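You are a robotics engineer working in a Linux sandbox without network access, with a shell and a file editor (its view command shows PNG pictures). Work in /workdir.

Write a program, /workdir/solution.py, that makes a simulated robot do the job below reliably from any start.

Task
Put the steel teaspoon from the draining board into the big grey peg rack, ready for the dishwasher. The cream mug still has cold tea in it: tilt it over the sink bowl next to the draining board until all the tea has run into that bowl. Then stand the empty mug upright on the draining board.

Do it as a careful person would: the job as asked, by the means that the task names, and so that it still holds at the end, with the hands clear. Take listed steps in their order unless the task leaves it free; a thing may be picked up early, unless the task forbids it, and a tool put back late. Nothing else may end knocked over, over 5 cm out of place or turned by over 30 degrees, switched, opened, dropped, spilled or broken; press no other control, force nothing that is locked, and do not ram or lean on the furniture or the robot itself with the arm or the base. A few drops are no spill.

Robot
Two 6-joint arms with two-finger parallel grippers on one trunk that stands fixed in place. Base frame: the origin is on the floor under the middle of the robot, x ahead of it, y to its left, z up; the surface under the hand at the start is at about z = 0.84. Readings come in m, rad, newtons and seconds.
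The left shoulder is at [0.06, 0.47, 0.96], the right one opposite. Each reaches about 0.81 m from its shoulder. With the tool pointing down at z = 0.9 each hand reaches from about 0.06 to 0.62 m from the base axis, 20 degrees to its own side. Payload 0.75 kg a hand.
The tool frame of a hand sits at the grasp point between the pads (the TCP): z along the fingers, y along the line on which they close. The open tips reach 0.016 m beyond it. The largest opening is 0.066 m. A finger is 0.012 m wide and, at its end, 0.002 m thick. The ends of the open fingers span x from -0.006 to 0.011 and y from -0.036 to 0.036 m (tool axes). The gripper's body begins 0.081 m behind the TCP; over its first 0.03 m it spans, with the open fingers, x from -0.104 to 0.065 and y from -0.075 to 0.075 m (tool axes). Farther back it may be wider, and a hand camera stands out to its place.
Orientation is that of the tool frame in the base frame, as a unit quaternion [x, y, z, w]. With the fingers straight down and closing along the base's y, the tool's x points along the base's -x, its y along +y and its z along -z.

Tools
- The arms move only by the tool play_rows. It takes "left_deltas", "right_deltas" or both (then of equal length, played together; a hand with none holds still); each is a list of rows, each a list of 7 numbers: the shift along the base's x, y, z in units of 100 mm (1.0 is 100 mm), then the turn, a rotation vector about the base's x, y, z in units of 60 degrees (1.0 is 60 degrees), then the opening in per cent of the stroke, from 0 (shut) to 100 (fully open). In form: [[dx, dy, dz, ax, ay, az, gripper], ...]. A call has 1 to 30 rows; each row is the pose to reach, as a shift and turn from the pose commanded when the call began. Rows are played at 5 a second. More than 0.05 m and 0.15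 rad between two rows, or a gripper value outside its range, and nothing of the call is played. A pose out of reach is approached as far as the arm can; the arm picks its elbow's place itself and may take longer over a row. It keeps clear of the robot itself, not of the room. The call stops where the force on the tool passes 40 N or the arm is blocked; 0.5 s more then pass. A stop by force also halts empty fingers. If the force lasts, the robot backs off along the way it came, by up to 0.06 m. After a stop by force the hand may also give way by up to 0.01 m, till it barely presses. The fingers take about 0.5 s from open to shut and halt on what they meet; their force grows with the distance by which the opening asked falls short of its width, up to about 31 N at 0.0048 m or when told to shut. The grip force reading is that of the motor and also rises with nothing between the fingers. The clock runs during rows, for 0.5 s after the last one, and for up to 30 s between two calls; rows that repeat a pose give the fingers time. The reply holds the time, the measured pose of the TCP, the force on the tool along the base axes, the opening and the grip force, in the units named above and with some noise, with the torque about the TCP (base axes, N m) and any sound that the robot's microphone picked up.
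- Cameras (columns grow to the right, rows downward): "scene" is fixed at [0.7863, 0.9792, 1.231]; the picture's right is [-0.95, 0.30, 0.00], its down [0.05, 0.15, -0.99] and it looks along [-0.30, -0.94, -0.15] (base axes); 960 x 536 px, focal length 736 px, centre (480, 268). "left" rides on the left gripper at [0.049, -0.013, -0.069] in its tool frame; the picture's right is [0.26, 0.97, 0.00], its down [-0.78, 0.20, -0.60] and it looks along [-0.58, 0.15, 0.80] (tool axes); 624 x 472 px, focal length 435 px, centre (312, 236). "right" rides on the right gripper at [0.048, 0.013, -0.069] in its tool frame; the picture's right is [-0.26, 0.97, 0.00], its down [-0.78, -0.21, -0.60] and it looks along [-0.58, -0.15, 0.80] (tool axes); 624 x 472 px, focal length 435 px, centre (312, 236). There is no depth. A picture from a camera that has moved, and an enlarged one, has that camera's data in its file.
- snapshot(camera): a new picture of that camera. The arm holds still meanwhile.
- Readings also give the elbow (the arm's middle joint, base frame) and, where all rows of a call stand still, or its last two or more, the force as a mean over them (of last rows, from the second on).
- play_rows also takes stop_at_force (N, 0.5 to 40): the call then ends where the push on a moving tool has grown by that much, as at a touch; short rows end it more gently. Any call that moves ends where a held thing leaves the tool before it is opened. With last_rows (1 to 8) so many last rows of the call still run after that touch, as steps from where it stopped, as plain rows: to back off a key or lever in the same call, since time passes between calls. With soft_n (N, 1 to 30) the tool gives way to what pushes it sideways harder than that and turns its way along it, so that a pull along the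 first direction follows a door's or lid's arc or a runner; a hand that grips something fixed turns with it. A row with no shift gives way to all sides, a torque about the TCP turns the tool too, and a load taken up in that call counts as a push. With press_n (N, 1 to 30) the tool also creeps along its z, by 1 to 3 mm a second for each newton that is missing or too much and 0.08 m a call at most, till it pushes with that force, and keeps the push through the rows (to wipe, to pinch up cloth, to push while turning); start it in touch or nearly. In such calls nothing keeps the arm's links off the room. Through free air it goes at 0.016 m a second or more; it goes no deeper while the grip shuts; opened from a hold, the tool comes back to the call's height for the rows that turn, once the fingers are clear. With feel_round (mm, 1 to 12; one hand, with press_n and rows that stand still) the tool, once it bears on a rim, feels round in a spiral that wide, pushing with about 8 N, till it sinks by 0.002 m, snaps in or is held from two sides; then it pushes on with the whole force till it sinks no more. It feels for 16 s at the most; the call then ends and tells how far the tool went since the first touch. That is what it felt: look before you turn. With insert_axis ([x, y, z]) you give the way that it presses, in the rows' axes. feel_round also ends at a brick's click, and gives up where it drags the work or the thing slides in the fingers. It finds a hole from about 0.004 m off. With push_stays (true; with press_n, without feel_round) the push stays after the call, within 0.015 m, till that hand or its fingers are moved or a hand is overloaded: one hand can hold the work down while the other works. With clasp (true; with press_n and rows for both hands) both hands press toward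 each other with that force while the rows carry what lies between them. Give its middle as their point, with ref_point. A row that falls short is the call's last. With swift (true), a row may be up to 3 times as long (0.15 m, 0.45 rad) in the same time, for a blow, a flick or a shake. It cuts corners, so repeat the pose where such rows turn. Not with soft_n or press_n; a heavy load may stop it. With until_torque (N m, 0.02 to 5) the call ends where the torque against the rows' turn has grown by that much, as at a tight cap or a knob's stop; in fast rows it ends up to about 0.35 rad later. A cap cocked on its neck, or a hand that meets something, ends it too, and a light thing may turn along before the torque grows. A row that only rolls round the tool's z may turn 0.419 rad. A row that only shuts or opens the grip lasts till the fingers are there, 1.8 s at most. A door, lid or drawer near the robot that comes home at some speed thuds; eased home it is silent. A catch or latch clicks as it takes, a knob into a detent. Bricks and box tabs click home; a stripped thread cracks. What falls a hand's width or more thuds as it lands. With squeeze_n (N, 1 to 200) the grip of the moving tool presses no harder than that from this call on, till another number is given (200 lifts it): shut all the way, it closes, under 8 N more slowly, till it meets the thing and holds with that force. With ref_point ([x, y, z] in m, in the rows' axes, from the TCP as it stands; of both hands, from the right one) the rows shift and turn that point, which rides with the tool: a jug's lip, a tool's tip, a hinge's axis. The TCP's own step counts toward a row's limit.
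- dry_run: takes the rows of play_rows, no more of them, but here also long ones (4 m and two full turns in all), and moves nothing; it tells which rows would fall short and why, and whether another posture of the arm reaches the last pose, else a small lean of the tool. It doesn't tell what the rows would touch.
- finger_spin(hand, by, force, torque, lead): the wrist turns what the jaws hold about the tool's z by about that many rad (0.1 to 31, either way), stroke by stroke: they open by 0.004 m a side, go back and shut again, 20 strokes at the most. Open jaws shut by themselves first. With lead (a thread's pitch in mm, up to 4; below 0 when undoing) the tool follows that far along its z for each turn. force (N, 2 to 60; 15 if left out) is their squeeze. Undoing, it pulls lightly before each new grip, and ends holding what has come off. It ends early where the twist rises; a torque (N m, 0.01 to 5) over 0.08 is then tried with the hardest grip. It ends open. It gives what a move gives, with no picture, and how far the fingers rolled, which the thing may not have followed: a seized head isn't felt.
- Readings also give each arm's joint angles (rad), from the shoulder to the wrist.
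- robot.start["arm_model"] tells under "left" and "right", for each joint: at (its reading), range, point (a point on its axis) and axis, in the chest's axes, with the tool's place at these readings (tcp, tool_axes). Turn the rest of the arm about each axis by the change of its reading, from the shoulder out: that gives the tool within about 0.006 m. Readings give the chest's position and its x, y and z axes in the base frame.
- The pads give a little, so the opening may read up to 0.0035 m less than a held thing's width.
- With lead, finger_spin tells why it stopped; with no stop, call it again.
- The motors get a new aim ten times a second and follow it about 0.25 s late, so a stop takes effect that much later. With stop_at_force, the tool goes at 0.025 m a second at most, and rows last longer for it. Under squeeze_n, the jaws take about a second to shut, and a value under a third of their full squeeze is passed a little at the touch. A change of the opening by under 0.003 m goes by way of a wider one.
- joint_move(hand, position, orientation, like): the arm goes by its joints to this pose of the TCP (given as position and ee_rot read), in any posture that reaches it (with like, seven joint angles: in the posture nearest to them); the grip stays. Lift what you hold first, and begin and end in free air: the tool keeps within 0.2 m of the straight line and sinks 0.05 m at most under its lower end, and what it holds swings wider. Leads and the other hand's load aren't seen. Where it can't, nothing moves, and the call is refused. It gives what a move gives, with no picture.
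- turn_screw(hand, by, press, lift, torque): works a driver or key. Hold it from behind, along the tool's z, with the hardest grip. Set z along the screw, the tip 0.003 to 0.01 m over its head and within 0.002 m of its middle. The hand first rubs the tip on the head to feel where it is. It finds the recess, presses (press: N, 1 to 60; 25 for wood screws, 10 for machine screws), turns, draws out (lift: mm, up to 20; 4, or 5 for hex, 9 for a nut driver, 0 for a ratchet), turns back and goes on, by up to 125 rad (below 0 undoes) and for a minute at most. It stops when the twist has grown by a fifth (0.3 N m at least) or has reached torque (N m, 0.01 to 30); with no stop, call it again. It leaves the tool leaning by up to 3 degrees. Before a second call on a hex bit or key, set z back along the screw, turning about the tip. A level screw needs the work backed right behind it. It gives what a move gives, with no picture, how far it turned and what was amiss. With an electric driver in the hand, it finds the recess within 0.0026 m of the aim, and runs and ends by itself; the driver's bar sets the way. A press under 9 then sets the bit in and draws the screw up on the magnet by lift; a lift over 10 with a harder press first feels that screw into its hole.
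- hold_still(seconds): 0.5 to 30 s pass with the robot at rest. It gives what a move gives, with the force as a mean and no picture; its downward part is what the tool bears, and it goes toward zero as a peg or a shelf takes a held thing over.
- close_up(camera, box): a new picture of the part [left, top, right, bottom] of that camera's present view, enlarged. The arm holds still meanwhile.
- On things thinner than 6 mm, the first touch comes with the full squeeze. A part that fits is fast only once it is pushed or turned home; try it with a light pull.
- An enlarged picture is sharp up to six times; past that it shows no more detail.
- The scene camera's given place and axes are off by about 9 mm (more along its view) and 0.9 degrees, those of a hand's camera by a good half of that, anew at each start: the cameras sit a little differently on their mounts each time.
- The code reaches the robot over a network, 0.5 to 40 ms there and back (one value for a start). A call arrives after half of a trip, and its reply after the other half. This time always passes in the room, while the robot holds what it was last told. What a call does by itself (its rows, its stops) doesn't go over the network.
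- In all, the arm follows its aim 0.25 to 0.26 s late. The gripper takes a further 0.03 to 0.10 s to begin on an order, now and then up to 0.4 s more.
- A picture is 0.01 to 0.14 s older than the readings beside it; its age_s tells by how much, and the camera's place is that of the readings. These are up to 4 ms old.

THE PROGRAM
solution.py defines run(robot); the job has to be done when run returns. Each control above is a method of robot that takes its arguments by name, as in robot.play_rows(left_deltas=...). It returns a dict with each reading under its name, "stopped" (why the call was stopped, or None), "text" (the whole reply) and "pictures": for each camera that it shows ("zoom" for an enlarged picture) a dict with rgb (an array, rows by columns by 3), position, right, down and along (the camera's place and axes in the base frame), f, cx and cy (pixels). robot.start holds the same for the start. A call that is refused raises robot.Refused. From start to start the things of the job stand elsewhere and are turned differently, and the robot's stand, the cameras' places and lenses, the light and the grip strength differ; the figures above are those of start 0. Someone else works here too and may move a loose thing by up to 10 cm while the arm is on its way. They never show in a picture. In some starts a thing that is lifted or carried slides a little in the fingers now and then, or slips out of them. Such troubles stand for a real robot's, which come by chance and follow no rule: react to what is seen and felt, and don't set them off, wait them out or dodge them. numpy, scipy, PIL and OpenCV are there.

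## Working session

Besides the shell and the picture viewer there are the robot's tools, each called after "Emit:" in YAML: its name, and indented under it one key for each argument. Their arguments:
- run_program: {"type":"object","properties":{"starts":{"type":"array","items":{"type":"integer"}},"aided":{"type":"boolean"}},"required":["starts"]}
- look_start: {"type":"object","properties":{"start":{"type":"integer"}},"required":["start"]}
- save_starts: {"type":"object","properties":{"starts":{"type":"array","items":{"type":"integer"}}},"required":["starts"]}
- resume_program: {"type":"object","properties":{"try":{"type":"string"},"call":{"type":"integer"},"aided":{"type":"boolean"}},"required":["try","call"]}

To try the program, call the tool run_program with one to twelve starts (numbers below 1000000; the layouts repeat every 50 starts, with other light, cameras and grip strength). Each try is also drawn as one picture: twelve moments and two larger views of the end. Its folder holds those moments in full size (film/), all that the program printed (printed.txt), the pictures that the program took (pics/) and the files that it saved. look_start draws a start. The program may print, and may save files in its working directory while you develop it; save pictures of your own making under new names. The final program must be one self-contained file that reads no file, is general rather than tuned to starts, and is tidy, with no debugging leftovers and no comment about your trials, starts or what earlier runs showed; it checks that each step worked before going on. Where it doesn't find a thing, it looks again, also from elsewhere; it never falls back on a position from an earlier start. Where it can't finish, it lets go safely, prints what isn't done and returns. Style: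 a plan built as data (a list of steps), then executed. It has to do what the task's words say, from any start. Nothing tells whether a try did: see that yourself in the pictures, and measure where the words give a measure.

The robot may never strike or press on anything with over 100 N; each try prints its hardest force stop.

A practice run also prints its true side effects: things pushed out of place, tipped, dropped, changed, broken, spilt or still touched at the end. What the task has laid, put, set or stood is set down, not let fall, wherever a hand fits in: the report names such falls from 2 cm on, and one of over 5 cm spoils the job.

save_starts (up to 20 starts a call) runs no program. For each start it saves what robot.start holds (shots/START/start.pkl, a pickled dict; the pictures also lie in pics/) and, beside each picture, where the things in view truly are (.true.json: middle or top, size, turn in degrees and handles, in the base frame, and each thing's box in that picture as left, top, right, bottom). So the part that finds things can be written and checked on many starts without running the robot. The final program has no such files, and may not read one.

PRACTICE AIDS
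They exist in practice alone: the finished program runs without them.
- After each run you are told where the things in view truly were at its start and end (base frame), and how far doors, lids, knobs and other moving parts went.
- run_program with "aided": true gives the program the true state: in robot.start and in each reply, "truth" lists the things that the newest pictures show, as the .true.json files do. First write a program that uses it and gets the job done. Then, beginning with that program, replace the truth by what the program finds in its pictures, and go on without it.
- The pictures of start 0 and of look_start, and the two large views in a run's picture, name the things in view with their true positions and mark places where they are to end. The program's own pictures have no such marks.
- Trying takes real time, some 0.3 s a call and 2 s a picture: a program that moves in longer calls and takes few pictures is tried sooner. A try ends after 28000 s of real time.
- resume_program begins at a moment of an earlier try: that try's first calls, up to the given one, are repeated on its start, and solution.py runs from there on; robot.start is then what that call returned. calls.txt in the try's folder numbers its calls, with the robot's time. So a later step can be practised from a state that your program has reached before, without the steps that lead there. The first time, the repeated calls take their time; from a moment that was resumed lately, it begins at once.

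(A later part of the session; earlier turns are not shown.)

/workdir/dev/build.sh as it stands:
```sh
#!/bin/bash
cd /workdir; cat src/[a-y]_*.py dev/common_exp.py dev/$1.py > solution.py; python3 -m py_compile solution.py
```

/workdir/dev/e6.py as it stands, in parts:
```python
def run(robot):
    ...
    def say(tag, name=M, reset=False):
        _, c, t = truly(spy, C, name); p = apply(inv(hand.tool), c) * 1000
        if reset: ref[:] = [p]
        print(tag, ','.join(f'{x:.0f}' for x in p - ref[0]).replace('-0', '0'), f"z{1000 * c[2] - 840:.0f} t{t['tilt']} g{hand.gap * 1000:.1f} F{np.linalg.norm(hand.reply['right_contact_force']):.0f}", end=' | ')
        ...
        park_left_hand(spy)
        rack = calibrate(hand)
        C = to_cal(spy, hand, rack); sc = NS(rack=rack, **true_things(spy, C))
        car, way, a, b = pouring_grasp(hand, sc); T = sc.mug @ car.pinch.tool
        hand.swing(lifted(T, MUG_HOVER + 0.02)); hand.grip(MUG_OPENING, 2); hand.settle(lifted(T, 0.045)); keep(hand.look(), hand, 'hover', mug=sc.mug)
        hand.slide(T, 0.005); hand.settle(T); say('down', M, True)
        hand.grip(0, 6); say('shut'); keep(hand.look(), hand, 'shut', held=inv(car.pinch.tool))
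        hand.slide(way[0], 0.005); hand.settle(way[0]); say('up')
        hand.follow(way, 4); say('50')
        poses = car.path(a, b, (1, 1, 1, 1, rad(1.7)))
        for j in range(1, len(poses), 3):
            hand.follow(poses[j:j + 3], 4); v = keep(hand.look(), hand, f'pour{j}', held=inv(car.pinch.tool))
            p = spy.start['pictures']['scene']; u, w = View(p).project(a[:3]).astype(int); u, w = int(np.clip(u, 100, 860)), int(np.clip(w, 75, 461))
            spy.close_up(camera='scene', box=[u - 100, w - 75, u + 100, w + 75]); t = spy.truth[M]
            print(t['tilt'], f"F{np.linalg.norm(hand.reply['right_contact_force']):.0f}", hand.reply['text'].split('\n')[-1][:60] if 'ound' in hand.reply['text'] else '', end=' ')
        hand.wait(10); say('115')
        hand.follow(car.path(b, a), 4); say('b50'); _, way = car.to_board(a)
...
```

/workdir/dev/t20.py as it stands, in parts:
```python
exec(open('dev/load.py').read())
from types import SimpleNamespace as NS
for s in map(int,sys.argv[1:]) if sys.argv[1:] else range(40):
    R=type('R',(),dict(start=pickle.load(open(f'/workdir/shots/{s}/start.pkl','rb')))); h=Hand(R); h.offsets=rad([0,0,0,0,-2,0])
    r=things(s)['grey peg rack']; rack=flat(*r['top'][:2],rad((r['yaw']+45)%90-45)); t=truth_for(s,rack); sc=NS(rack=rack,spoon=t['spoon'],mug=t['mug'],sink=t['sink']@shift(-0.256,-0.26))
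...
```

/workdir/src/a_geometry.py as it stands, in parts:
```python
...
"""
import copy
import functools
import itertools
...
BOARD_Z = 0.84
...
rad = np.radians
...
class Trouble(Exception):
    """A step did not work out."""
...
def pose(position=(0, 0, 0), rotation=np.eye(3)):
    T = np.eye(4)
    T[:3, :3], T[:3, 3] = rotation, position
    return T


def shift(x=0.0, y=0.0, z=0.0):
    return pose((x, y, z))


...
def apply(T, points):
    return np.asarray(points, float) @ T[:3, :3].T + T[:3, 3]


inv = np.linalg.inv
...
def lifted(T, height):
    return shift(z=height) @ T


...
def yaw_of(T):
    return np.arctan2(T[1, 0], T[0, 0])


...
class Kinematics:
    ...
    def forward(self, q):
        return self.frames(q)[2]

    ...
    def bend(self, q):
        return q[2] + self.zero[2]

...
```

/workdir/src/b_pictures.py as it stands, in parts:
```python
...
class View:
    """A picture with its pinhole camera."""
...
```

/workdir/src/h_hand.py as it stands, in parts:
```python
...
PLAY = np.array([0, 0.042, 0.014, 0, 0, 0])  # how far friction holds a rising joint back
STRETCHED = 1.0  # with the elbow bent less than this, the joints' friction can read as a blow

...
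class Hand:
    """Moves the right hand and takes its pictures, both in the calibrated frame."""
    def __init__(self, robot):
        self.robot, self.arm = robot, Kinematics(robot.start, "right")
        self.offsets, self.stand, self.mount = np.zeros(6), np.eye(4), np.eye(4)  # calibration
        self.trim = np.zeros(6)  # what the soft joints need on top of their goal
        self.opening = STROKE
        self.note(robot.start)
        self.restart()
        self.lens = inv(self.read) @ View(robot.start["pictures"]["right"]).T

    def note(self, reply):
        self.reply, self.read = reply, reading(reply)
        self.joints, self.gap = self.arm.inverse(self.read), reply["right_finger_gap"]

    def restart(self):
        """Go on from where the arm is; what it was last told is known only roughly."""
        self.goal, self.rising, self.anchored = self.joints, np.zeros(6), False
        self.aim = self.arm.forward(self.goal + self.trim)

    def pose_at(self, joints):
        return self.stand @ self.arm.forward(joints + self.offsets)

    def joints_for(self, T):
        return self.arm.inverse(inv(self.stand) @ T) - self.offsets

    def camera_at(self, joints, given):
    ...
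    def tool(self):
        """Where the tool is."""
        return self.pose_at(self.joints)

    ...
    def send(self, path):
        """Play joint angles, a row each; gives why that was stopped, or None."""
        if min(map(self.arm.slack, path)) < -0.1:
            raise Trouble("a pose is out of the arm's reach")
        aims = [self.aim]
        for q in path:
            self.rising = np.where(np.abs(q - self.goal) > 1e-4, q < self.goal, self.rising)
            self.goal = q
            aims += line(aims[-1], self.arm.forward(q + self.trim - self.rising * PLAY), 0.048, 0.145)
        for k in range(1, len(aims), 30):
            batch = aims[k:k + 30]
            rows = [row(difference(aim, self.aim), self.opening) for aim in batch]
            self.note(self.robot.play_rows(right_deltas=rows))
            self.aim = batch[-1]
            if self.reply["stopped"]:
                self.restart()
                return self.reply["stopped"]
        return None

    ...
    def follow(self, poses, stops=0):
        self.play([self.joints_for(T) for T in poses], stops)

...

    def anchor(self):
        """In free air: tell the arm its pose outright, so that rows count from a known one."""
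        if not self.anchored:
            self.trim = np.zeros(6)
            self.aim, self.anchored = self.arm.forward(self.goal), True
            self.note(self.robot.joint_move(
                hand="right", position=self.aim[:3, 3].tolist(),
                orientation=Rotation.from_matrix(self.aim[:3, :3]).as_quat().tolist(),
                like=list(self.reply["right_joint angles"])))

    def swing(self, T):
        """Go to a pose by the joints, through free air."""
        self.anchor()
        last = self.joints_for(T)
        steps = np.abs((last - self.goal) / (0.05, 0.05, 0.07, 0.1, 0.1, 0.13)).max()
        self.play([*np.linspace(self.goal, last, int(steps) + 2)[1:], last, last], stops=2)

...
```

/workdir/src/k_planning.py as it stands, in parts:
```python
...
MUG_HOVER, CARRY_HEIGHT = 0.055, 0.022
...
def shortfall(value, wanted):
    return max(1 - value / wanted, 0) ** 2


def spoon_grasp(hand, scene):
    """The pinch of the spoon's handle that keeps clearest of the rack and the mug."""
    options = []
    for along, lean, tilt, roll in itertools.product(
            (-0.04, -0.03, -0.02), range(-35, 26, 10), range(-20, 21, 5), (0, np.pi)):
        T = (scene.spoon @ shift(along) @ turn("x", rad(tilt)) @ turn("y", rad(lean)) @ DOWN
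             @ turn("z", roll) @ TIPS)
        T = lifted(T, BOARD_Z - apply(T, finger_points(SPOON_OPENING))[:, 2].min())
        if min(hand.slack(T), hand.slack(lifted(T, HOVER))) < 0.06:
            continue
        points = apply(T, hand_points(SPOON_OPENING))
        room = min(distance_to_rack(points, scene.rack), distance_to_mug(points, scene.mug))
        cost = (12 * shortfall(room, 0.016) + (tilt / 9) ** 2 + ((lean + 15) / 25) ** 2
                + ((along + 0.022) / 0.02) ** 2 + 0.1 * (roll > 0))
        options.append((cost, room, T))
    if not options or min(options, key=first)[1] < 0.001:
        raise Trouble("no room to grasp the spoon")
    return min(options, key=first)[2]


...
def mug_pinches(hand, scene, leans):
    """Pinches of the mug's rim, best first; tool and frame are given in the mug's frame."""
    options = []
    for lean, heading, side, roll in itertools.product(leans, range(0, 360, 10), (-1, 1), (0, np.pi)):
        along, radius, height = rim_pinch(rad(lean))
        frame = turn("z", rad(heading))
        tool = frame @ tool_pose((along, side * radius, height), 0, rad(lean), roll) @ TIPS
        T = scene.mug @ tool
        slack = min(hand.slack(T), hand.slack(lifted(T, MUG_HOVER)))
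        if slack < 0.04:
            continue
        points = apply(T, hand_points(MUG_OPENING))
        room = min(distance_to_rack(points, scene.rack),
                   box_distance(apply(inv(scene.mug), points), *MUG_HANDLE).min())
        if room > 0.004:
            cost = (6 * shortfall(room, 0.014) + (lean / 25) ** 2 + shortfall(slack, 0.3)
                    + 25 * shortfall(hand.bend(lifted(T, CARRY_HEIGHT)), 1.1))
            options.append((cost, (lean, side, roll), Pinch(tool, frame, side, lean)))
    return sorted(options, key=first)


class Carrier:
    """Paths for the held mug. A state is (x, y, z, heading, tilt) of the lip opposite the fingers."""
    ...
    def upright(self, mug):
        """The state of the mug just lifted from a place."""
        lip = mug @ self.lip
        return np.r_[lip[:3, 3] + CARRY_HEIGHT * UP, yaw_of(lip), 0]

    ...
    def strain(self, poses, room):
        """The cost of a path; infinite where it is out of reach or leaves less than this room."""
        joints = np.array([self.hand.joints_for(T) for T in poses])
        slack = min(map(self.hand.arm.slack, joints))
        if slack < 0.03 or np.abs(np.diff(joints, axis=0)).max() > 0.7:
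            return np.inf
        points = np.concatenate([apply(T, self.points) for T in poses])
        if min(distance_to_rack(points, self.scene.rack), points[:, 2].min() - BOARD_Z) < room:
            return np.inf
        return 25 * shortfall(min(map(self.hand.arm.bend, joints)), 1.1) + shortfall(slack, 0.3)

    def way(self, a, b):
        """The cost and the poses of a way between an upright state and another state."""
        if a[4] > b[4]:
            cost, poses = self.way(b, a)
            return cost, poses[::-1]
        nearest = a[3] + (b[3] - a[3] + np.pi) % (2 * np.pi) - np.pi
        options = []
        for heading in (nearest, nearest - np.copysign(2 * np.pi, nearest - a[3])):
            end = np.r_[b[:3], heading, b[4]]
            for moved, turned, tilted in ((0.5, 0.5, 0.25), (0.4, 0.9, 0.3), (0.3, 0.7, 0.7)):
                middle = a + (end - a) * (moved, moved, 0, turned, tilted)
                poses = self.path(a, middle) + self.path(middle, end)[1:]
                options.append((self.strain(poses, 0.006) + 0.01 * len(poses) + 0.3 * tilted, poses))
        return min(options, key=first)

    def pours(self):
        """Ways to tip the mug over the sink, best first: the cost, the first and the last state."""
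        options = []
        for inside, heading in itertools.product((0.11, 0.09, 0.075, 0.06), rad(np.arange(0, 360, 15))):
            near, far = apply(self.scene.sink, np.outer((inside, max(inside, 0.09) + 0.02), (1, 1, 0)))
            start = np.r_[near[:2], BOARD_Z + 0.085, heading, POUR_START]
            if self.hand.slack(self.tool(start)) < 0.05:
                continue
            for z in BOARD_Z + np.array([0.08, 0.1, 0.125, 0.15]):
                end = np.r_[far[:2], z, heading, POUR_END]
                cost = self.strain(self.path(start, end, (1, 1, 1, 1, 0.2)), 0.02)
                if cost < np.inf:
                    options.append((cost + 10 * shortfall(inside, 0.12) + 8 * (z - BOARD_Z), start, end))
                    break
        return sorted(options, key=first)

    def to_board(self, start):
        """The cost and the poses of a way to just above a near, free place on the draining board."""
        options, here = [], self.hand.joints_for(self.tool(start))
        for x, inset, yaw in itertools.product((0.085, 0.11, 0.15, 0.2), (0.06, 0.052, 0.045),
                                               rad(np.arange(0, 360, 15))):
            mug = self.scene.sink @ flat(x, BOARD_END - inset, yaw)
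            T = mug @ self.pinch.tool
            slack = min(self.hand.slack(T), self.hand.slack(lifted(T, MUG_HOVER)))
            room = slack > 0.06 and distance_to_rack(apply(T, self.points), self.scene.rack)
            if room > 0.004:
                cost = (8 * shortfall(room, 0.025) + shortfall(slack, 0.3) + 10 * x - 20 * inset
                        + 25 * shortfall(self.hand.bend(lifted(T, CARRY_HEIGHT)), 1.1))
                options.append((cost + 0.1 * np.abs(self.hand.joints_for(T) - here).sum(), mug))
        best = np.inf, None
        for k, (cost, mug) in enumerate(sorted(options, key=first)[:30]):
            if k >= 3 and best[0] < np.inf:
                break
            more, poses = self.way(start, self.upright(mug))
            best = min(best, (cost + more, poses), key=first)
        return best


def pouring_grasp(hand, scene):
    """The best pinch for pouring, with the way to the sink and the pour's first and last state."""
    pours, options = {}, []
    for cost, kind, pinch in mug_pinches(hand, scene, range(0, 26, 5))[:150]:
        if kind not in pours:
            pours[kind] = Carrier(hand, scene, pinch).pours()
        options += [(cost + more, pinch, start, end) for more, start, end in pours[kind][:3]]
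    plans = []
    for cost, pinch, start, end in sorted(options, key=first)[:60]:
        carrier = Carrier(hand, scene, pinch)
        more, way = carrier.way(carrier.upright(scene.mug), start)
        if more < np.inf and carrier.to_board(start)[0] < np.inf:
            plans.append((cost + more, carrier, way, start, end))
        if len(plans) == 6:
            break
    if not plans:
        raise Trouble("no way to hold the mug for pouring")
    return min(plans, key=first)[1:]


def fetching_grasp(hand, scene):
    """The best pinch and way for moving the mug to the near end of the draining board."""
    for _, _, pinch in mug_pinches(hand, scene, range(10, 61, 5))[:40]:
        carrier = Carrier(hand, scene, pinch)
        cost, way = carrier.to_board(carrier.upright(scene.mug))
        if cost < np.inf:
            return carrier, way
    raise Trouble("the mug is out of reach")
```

Emit:
run_program:
  starts: [13]
  aided: true

```text
start 13: the program ran to its end; ended at 93 s after 52 calls; force stops 0; side effects: stained mug tipped; stained mug is still touched; picture: runs/022_start13/film.png
truly, at the start (base frame, m): teaspoon middle [0.327, -0.127, 0.845], turned -123.0 degrees; grey peg rack top [0.557, -0.466, 0.852], turned -90.0 degrees; tea-stained mug middle [0.465, -0.135, 0.887], turned 90.0 degrees; right sink bowl middle [0.554, 0.189, 0.69], turned -90.0 degrees; draining board top [0.54, -0.4, 0.84], turned -90.0 degrees; grey peg rack middle [0.557, -0.466, 0.891], turned -90.0 degrees; dishwasher start key middle [0.261, -0.59, 0.776], slid to -0.0 (shut 0.0, open 0.002); lower wire basket middle [0.808, -0.522, 1.112], turned -90.0 degrees
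truly, at the end (base frame, m): teaspoon middle [0.327, -0.127, 0.845], turned -123.0 degrees; tea-stained mug middle [0.288, 0.038, 0.999], turned 101.0 degrees; right sink bowl middle [0.554, 0.189, 0.69], turned -90.0 degrees
truly, parts that move: dishwasher start key slides from 0 (shut) to 2 (open) mm: -0 at the start, -0 to -0 on the way, -0 at the end

gap 0.0049

 mug 0: 22 25 26 27 30 32 28 26 23 21 
 mug 45: 24 26 28 30 33 33 31 29 24 22
```

```bash
cd /workdir; python3 - <<'E'
s=open('dev/e6.py').read()
s=s.replace("hand.follow(way, 4); say('50')","""print()
        for j in range(1, len(way), 2):
            hand.follow(way[j:j + 2]); print(j, (hand.joints + hand.arm.zero).round(2), hand.reply['right_contact_force'], hand.reply['right_wrist_torque'])
        say('50')""")
open('dev/e6b.py','w').write(s)
E
dev/build.sh e6b
```

```text
(no output)
```

Emit:
run_program:
  starts: [13]
  aided: true

```text
start 13: the program ran to its end; ended at 78 s after 51 calls; force stops 1, the hardest at 40 N; side effects: stained mug is still touched; picture: runs/023_start13/film.png
truly, at the start (base frame, m): teaspoon middle [0.327, -0.127, 0.845], turned -123.0 degrees; grey peg rack top [0.557, -0.466, 0.852], turned -90.0 degrees; tea-stained mug middle [0.465, -0.135, 0.887], turned 90.0 degrees; right sink bowl middle [0.554, 0.189, 0.69], turned -90.0 degrees; draining board top [0.54, -0.4, 0.84], turned -90.0 degrees; grey peg rack middle [0.557, -0.466, 0.891], turned -90.0 degrees; dishwasher start key middle [0.261, -0.59, 0.776], slid to -0.0 (shut 0.0, open 0.002); lower wire basket middle [0.808, -0.522, 1.112], turned -90.0 degrees
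truly, at the end (base frame, m): teaspoon middle [0.327, -0.127, 0.845], turned -123.0 degrees; tea-stained mug middle [0.459, -0.077, 0.914], turned -122.0 degrees; right sink bowl middle [0.554, 0.189, 0.69], turned -90.0 degrees; green-backed sponge middle [0.887, -0.085, 1.025]; steel wool scourer middle [0.885, -0.058, 1.049], turned -90.0 degrees; worn yellow sponge middle [0.882, -0.024, 0.862]; grey peg rack middle [0.557, -0.466, 0.891], turned -90.0 degrees
truly, parts that move: dishwasher start key slides from 0 (shut) to 2 (open) mm: -0 at the start, -0 to -0 on the way, -0 at the end
down 0,0,0 z47 t0 g23.6 F7 | shut 0,-1,-1 z48 t1 g4.2 F14 | up 0,0,-1 z70 t1 g3.8 F5 | 
1 [0.69 0.66 1.12 0.03 1.37 2.1 ] [16.5, 15.7, -5.3] [0.14, -0.25, 0.0]
3 [0.68 0.66 1.12 0.04 1.39 1.92] [3.6, 3.1, -10.7] [0.11, -0.2, -0.03]
5 [0.67 0.66 1.11 0.04 1.43 1.76] [-17.2, -12.8, -7.9] [0.11, -0.19, -0.03]
7 [0.67 0.67 1.08 0.03 1.45 1.6 ] [-17.0, -13.1, -7.4] [0.06, -0.26, -0.05]
9 [0.67 0.69 1.05 0.02 1.49 1.45] [-18.0, -13.1, -8.3] [0.21, -0.19, -0.04]
11 [ 0.67  0.72  1.   -0.    1.53  1.29] [-18.1, -14.2, -8.4] [0.2, -0.14, -0.03]
13 [ 0.67  0.75  0.95 -0.02  1.56  1.13] [-18.0, -14.2, -9.8] [0.15, -0.2, -0.03]
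15 [ 0.68  0.78  0.89 -0.05  1.59  0.98] [-18.2, -13.9, -7.7] [0.02, -0.01, -0.01]
17 [ 0.69  0.82  0.82 -0.09  1.63  0.83] [-19.8, -17.1, -10.5] [0.19, -0.23, -0.03]
19 [ 0.71  0.85  0.76 -0.12  1.64  0.68] [-21.0, -18.7, -9.4] [0.2, -0.26, -0.01]
21 [ 0.72  0.89  0.69 -0.15  1.66  0.53] [-22.4, -19.7, -9.7] [0.26, -0.27, 0.02]
23 [ 0.75  0.95  0.59 -0.19  1.69  0.38] [-23.0, -21.5, -11.0] [0.32, -0.26, 0.04]
25 [ 0.78  1.02  0.47 -0.26  1.74  0.24] [-24.2, -22.5, -12.0] [0.29, -0.22, 0.08]
27 [ 0.82  1.05  0.41 -0.32  1.73  0.1 ] [-22.9, -24.5, -9.2] [-0.21, 0.25, -0.15]
29 [ 0.85  1.1   0.33 -0.38  1.72 -0.03] [7.4, 8.8, 2.4] [-0.21, 0.24, -0.12]
31 [ 0.88  1.1   0.36 -0.43  1.65 -0.14] [4.1, 4.4, -9.5] [0.18, -0.05, 0.03]
TROUBLE stopped in row 2 (right hand): the force on the tool passed its limit at 40 N (the readings are from after the stop); the commanded pose is now the measured one 0.36
```

```bash
cd /workdir; python3 - <<'E'
s=open('src/h_hand.py').read()
s=s.replace("STRETCHED = 1.0","STRETCHED = 0.95")
s=s.replace('''        self.note(robot.start)
        self.restart()
        self.lens = inv(self.read) @ View(robot.start["pictures"]["right"]).T
''','''        self.note(robot.start)
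        self.lens = inv(self.read) @ View(robot.start["pictures"]["right"]).T
        self.restart()
''')
old=s[s.index('    def restart(self'):s.index('    def pose_at')]
s=s.replace(old,'''    def restart(self):
        """Tell the arm outright to stay where it is, so that rows count from a known pose."""
        self.goal, self.rising = self.joints, np.zeros(6)
        self.aim = self.arm.forward(self.goal + self.trim)
        with contextlib.suppress(self.robot.Refused):
            self.note(self.robot.joint_move(
                hand="right", position=self.aim[:3, 3].tolist(),
                orientation=Rotation.from_matrix(self.aim[:3, :3]).as_quat().tolist(),
                like=list(self.reply["right_joint angles"])))

''')
old=s[s.index('    def anchor(self'):s.index('    def swing')]
s=s.replace(old,'').replace("        self.anchor()\n","")
s=s.replace('''            if self.reply["stopped"]:
                self.restart()
                return self.reply["stopped"]
''','''            if why := self.reply["stopped"]:
                self.restart()
                return why
''')
open('src/h_hand.py','w').write(s)
s=open('src/a_geometry.py').read().replace("import copy\n","import contextlib\nimport copy\n"); open('src/a_geometry.py','w').write(s)
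s=open('dev/load.py').read().replace("h=Hand(R)","h=offline_hand(s)")+'''
def offline_hand(s):
    def refuse(**k): raise KeyError
    from types import SimpleNamespace as NS
    return Hand(NS(start=pickle.load(open(f'/workdir/shots/{s}/start.pkl','rb')),Refused=KeyError,joint_move=refuse))
'''
open('dev/load.py','w').write(s)
s=open('dev/t20.py').read().replace("h=Hand(R); h.offsets=rad([0,0,0,0,-2,0])","h=offline_hand(s); h.offsets=rad([0,0,0,*np.random.RandomState(s).randn(3)*2.5])").replace("<0.85","<0.8"); open('dev/t20.py','w').write(s)

s=open('src/k_planning.py').read()
old=s[s.index('    def way(self'):s.index('    def pours(self')]
s=s.replace(old,'''    def way(self, a, b):
        """The cost and the poses of a low way between states, on which the wrist goes straight."""
        if a[4] > b[4]:
            cost, poses = self.way(b, a)
            return cost, poses[::-1]
        to_wrist = shift(z=-self.hand.arm.hand)
        start, end = ((self.tool(state) @ to_wrist)[:3, 3] for state in (a, b))
        nearest, options = (b[3] - a[3] + np.pi) % (2 * np.pi) - np.pi, []
        for angle, (moving, turning, tilting) in itertools.product(
                (nearest, nearest - np.copysign(2 * np.pi, nearest)), ((1, 1, 2), (1, 2, 2), (2, 1, 1))):
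            length = max(np.linalg.norm(end - start) / 0.01, abs(angle) / 0.06, b[4] / 0.05)
            poses = []
            for u in np.linspace(0, 1, int(length) + 3):
                T = self.tool((0, 0, 0, a[3] + angle * u ** turning, b[4] * u ** tilting))
                T = pose(start + (end - start) * u ** moving, T[:3, :3]) @ inv(to_wrist)
                poses.append(lifted(T, max(BOARD_Z + CARRY_HEIGHT - apply(T, self.points)[:, 2].min(), 0)))
            options.append((self.strain(poses, 0.005) + 0.02 * len(poses) + 0.2 / tilting, poses))
        return min(options, key=first)

''')
s=s.replace("return 25 * shortfall(min(map(self.hand.arm.bend, joints)), 1.1) + shortfall(slack, 0.3)","return stretch(min(map(self.hand.arm.bend, joints))) + shortfall(slack, 0.3)")
s=s.replace("25 * shortfall(hand.bend(lifted(T, CARRY_HEIGHT)), 1.1)","stretch(hand.bend(lifted(T, CARRY_HEIGHT)))").replace("25 * shortfall(self.hand.bend(lifted(T, CARRY_HEIGHT)), 1.1)","stretch(self.hand.bend(lifted(T, CARRY_HEIGHT)))")
s=s.replace('''def spoon_grasp(''','''def stretch(bend):
    """The cost of carrying a load with the elbow bent by only so much."""
    return 25 * shortfall(bend, STRETCHED)


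def spoon_grasp(''')
old=s[s.index('    plans = []'):s.index('def fetching_grasp')]
s=s.replace(old,'''    best = (np.inf,)
    for tried, (cost, pinch, start, end) in enumerate(sorted(options, key=first)[:150]):
        if cost >= best[0] or (tried > 40 and best[0] < cost + 1):
            break
        carrier = Carrier(hand, scene, pinch)
        more, way = carrier.way(carrier.upright(scene.mug), start)
        if cost + more < best[0] and carrier.to_board(start)[0] < np.inf:
            best = cost + more, carrier, way, start, end
    if best[0] == np.inf:
        raise Trouble("no way to hold the mug for pouring")
    return best[1:]


''')
s=s.replace('''        options += [(cost + more, pinch, start, end) for more, start, end in pours[kind][:3]]
''','''        heading = yaw_of(scene.mug @ pinch.frame)
        options += [(cost + more + 0.3 * np.arccos(np.cos(start[3] - heading)), pinch, start, end)
                    for more, start, end in pours[kind][:6]]
''')
open('src/k_planning.py','w').write(s)
E
python3 dev/t20.py 0 1 2 3 4 5 7 13 16 24 29 35; dev/build.sh e6
```

```text
0 sp tilt 0 x -0.020 FETCH lean 30 b 0.87 n16 to [ 0.085 -0.082] | lean 20 b 1.16 way 0.86 n20 pour 0.86 in 0.075 z 0.92 hd 15 s1 back 0.86 [ 0.085 -0.082] 3s
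1 sp tilt 0 x -0.020 FETCH lean 35 b 0.86 n17 to [ 0.085 -0.075] | lean 20 b 1.05 way 0.86 n46 pour 0.87 in 0.075 z 0.94 hd 105 s-1 back 0.87 [ 0.085 -0.082] 3s
2 sp tilt 0 x -0.020 FETCH lean 20 b 0.90 n15 to [ 0.085 -0.082] | lean 15 b 1.14 way 0.85 n21 pour 0.85 in 0.090 z 0.92 hd 105 s-1 back 0.85 [ 0.085 -0.082] 3s
3 sp tilt 0 x -0.030 FETCH lean 50 b 0.83 n17 to [ 0.085 -0.082] | lean 25 b 0.90 way 0.49 n27 pour 0.49 in 0.060 z 0.94 hd 15 s1 back 0.49 [ 0.085 -0.082] 1s
4 sp tilt 5 x -0.020 FETCH lean 60 b 0.72 n25 to [ 0.085 -0.082] | lean 25 b 0.98 way 0.49 n23 pour 0.49 in 0.060 z 0.94 hd 15 s1 back 0.49 [ 0.085 -0.082] 1s
5 sp tilt 10 x -0.040 | lean 10 b 0.99 way 0.90 n20 pour 0.97 in 0.075 z 0.92 hd 0 s1 back 0.95 [ 0.085 -0.09 ] 3s
7 sp tilt 0 x -0.020 FETCH lean 40 b 0.82 n15 to [ 0.085 -0.075] | lean 25 b 0.91 way 0.78 n42 pour 0.78 in 0.060 z 0.99 hd 105 s-1 back 0.78 [ 0.085 -0.09 ] 2s
13 sp tilt 0 x -0.020 | lean 10 b 1.12 way 0.91 n20 pour 0.91 in 0.110 z 0.92 hd 0 s1 back 0.91 [ 0.085 -0.082] 3s
16 sp tilt 0 x -0.020 FETCH lean 45 b 0.80 n15 to [ 0.085 -0.082] | lean 25 b 0.66 way 0.48 n39 pour 0.45 in 0.060 z 0.96 hd 90 s-1 back 0.48 [ 0.085 -0.075] 1s
24 sp tilt -10 x -0.020 FETCH lean 35 b 0.78 n14 to [ 0.085 -0.075] | lean 25 b 0.93 way 0.78 n20 pour 0.78 in 0.060 z 0.96 hd 15 s1 back 0.78 [ 0.085 -0.075] 1s
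29 sp tilt -5 x -0.020 FETCH lean 50 b 0.79 n23 to [ 0.085 -0.075] | lean 25 b 1.17 way 0.78 n23 pour 0.78 in 0.060 z 0.92 hd 15 s1 back 0.78 [ 0.085 -0.082] 1s
35 sp tilt -0 x -0.020 FETCH lean 55 b 0.82 n13 to [ 0.085 -0.075] | lean 25 b 0.78 way 0.47 n34 pour 0.44 in 0.060 z 0.96 hd 90 s-1 back 0.47 [ 0.085 -0.075] 1s
```

Emit:
run_program:
  starts: [13]
  aided: true

```text
start 13: the program ran to its end; ended at 109 s after 100 calls; force stops 0; side effects: none; picture: runs/024_start13/film.png
truly, at the start (base frame, m): teaspoon middle [0.327, -0.127, 0.845], turned -123.0 degrees; grey peg rack top [0.557, -0.466, 0.852], turned -90.0 degrees; tea-stained mug middle [0.465, -0.135, 0.887], turned 90.0 degrees; right sink bowl middle [0.554, 0.189, 0.69], turned -90.0 degrees; draining board top [0.54, -0.4, 0.84], turned -90.0 degrees; grey peg rack middle [0.557, -0.466, 0.891], turned -90.0 degrees; dishwasher start key middle [0.261, -0.59, 0.776], slid to -0.0 (shut 0.0, open 0.002); lower wire basket middle [0.808, -0.522, 1.112], turned -90.0 degrees
truly, at the end (base frame, m): teaspoon middle [0.327, -0.127, 0.845], turned -123.0 degrees; tea-stained mug middle [0.394, -0.138, 0.887], turned 62.0 degrees; right sink bowl middle [0.554, 0.189, 0.69], turned -90.0 degrees; grey peg rack middle [0.557, -0.466, 0.891], turned -90.0 degrees
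truly, parts that move: dishwasher start key slides from 0 (shut) to 2 (open) mm: -0 at the start, -0 to -0 on the way, -0 at the end
down 0,0,0 z47 t0 g23.6 F7 | shut -1,-2,0 z47 t0 g3.8 F8 | up -1,-1,0 z70 t1 g3.8 F3 | 50 -3,-1,-1 z91 t50 g3.8 F6 | 54 F29  59 F29  65 F28  70 F27  75 F9  80 F4  85 F5  90 F3  95 F5  100 F6  105 F17  109 F18  114 F18  115 -2,0,-2 z144 t115 g3.8 F16 | b50 -2,-1,-1 z93 t51 g3.8 F26 | over -2,-2,1 z70 t1 g3.8 F2 | True set -1,-2,-1 z48 t0 g3.8 F9 | end 12,-2,68 z47 t0 g65.7 F10 |
```

```bash
cd /workdir; ls; ls src dev; wc -l src/*.py; ls runs/024_start13 runs/024_start13/pics
```

```text
__pycache__
dev
pics
runs
shots
solution.py
src
start0
dev:
base.py
build.sh
cal.pkl
cam.py
common.py
common_exp.py
e1.py
e2.py
e3.py
e4.py
e5.py
e6.py
e6b.py
e7.py
f_004_start0.png
f_004_start1.png
f_004_start19.png
f_004_start9.png
kin.py
lay.py
load.py
m1.png
m2.png
mont.py
poses.pkl
rackfit.py
t1.py
t10.py
t11.py
t12.py
t13.py
t14.py
t15.py
t16.py
t17.py
t18.py
t19.py
t2.py
t20.py
t21.py
t22.py
t23.py
t24.py
t25.py
t26.py
t3.py
t4.py
t5.py
t6.py
t7.py
t8.py
t9.py
x1.py
x2.py
x3.py

src:
a_geometry.py
b_pictures.py
c_rack.py
d_shapes.py
h_hand.py
k_planning.py
m_survey.py
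  152 src/a_geometry.py
  126 src/b_pictures.py
  113 src/c_rack.py
   77 src/d_shapes.py
  192 src/h_hand.py
  216 src/k_planning.py
   46 src/m_survey.py
  922 total
runs/024_start13:
calls.txt
film
film.png
log.pkl
pics
printed.txt
solution.py

runs/024_start13/pics:
000_left.json
000_left.png
000_right.json
000_right.png
000_scene.json
000_scene.png
003_right.json
003_right.png
006_right.json
006_right.png
008_right.json
008_right.png
011_right.json
011_right.png
013_right.json
013_right.png
017_right.json
017_right.png
020_right.json
020_right.png
026_right.json
026_right.png
031_scene.json
031_scene.png
033_scene.json
033_scene.png
034_right.json
034_right.png
040_scene.json
040_scene.png
042_scene.json
042_scene.png
044_right.json
044_right.png
045_zoom.json
045_zoom.png
047_right.json
047_right.png
048_zoom.json
048_zoom.png
050_right.json
050_right.png
051_zoom.json
051_zoom.png
053_right.json
053_right.png
054_zoom.json
054_zoom.png
057_right.json
057_right.png
058_zoom.json
058_zoom.png
060_right.json
060_right.png
061_zoom.json
061_zoom.png
063_right.json
063_right.png
064_zoom.json
064_zoom.png
066_right.json
066_right.png
067_zoom.json
067_zoom.png
069_right.json
069_right.png
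070_zoom.json
070_zoom.png
073_right.json
073_right.png
074_zoom.json
074_zoom.png
076_right.json
076_right.png
077_zoom.json
077_zoom.png
079_right.json
079_right.png
080_zoom.json
080_zoom.png
082_right.json
082_right.png
083_zoom.json
083_zoom.png
086_scene.json
086_scene.png
088_scene.json
088_scene.png
093_scene.json
093_scene.png
094_right.json
094_right.png
106_scene.json
106_scene.png
111_scene.json
111_scene.png
113_right.json
113_right.png
```

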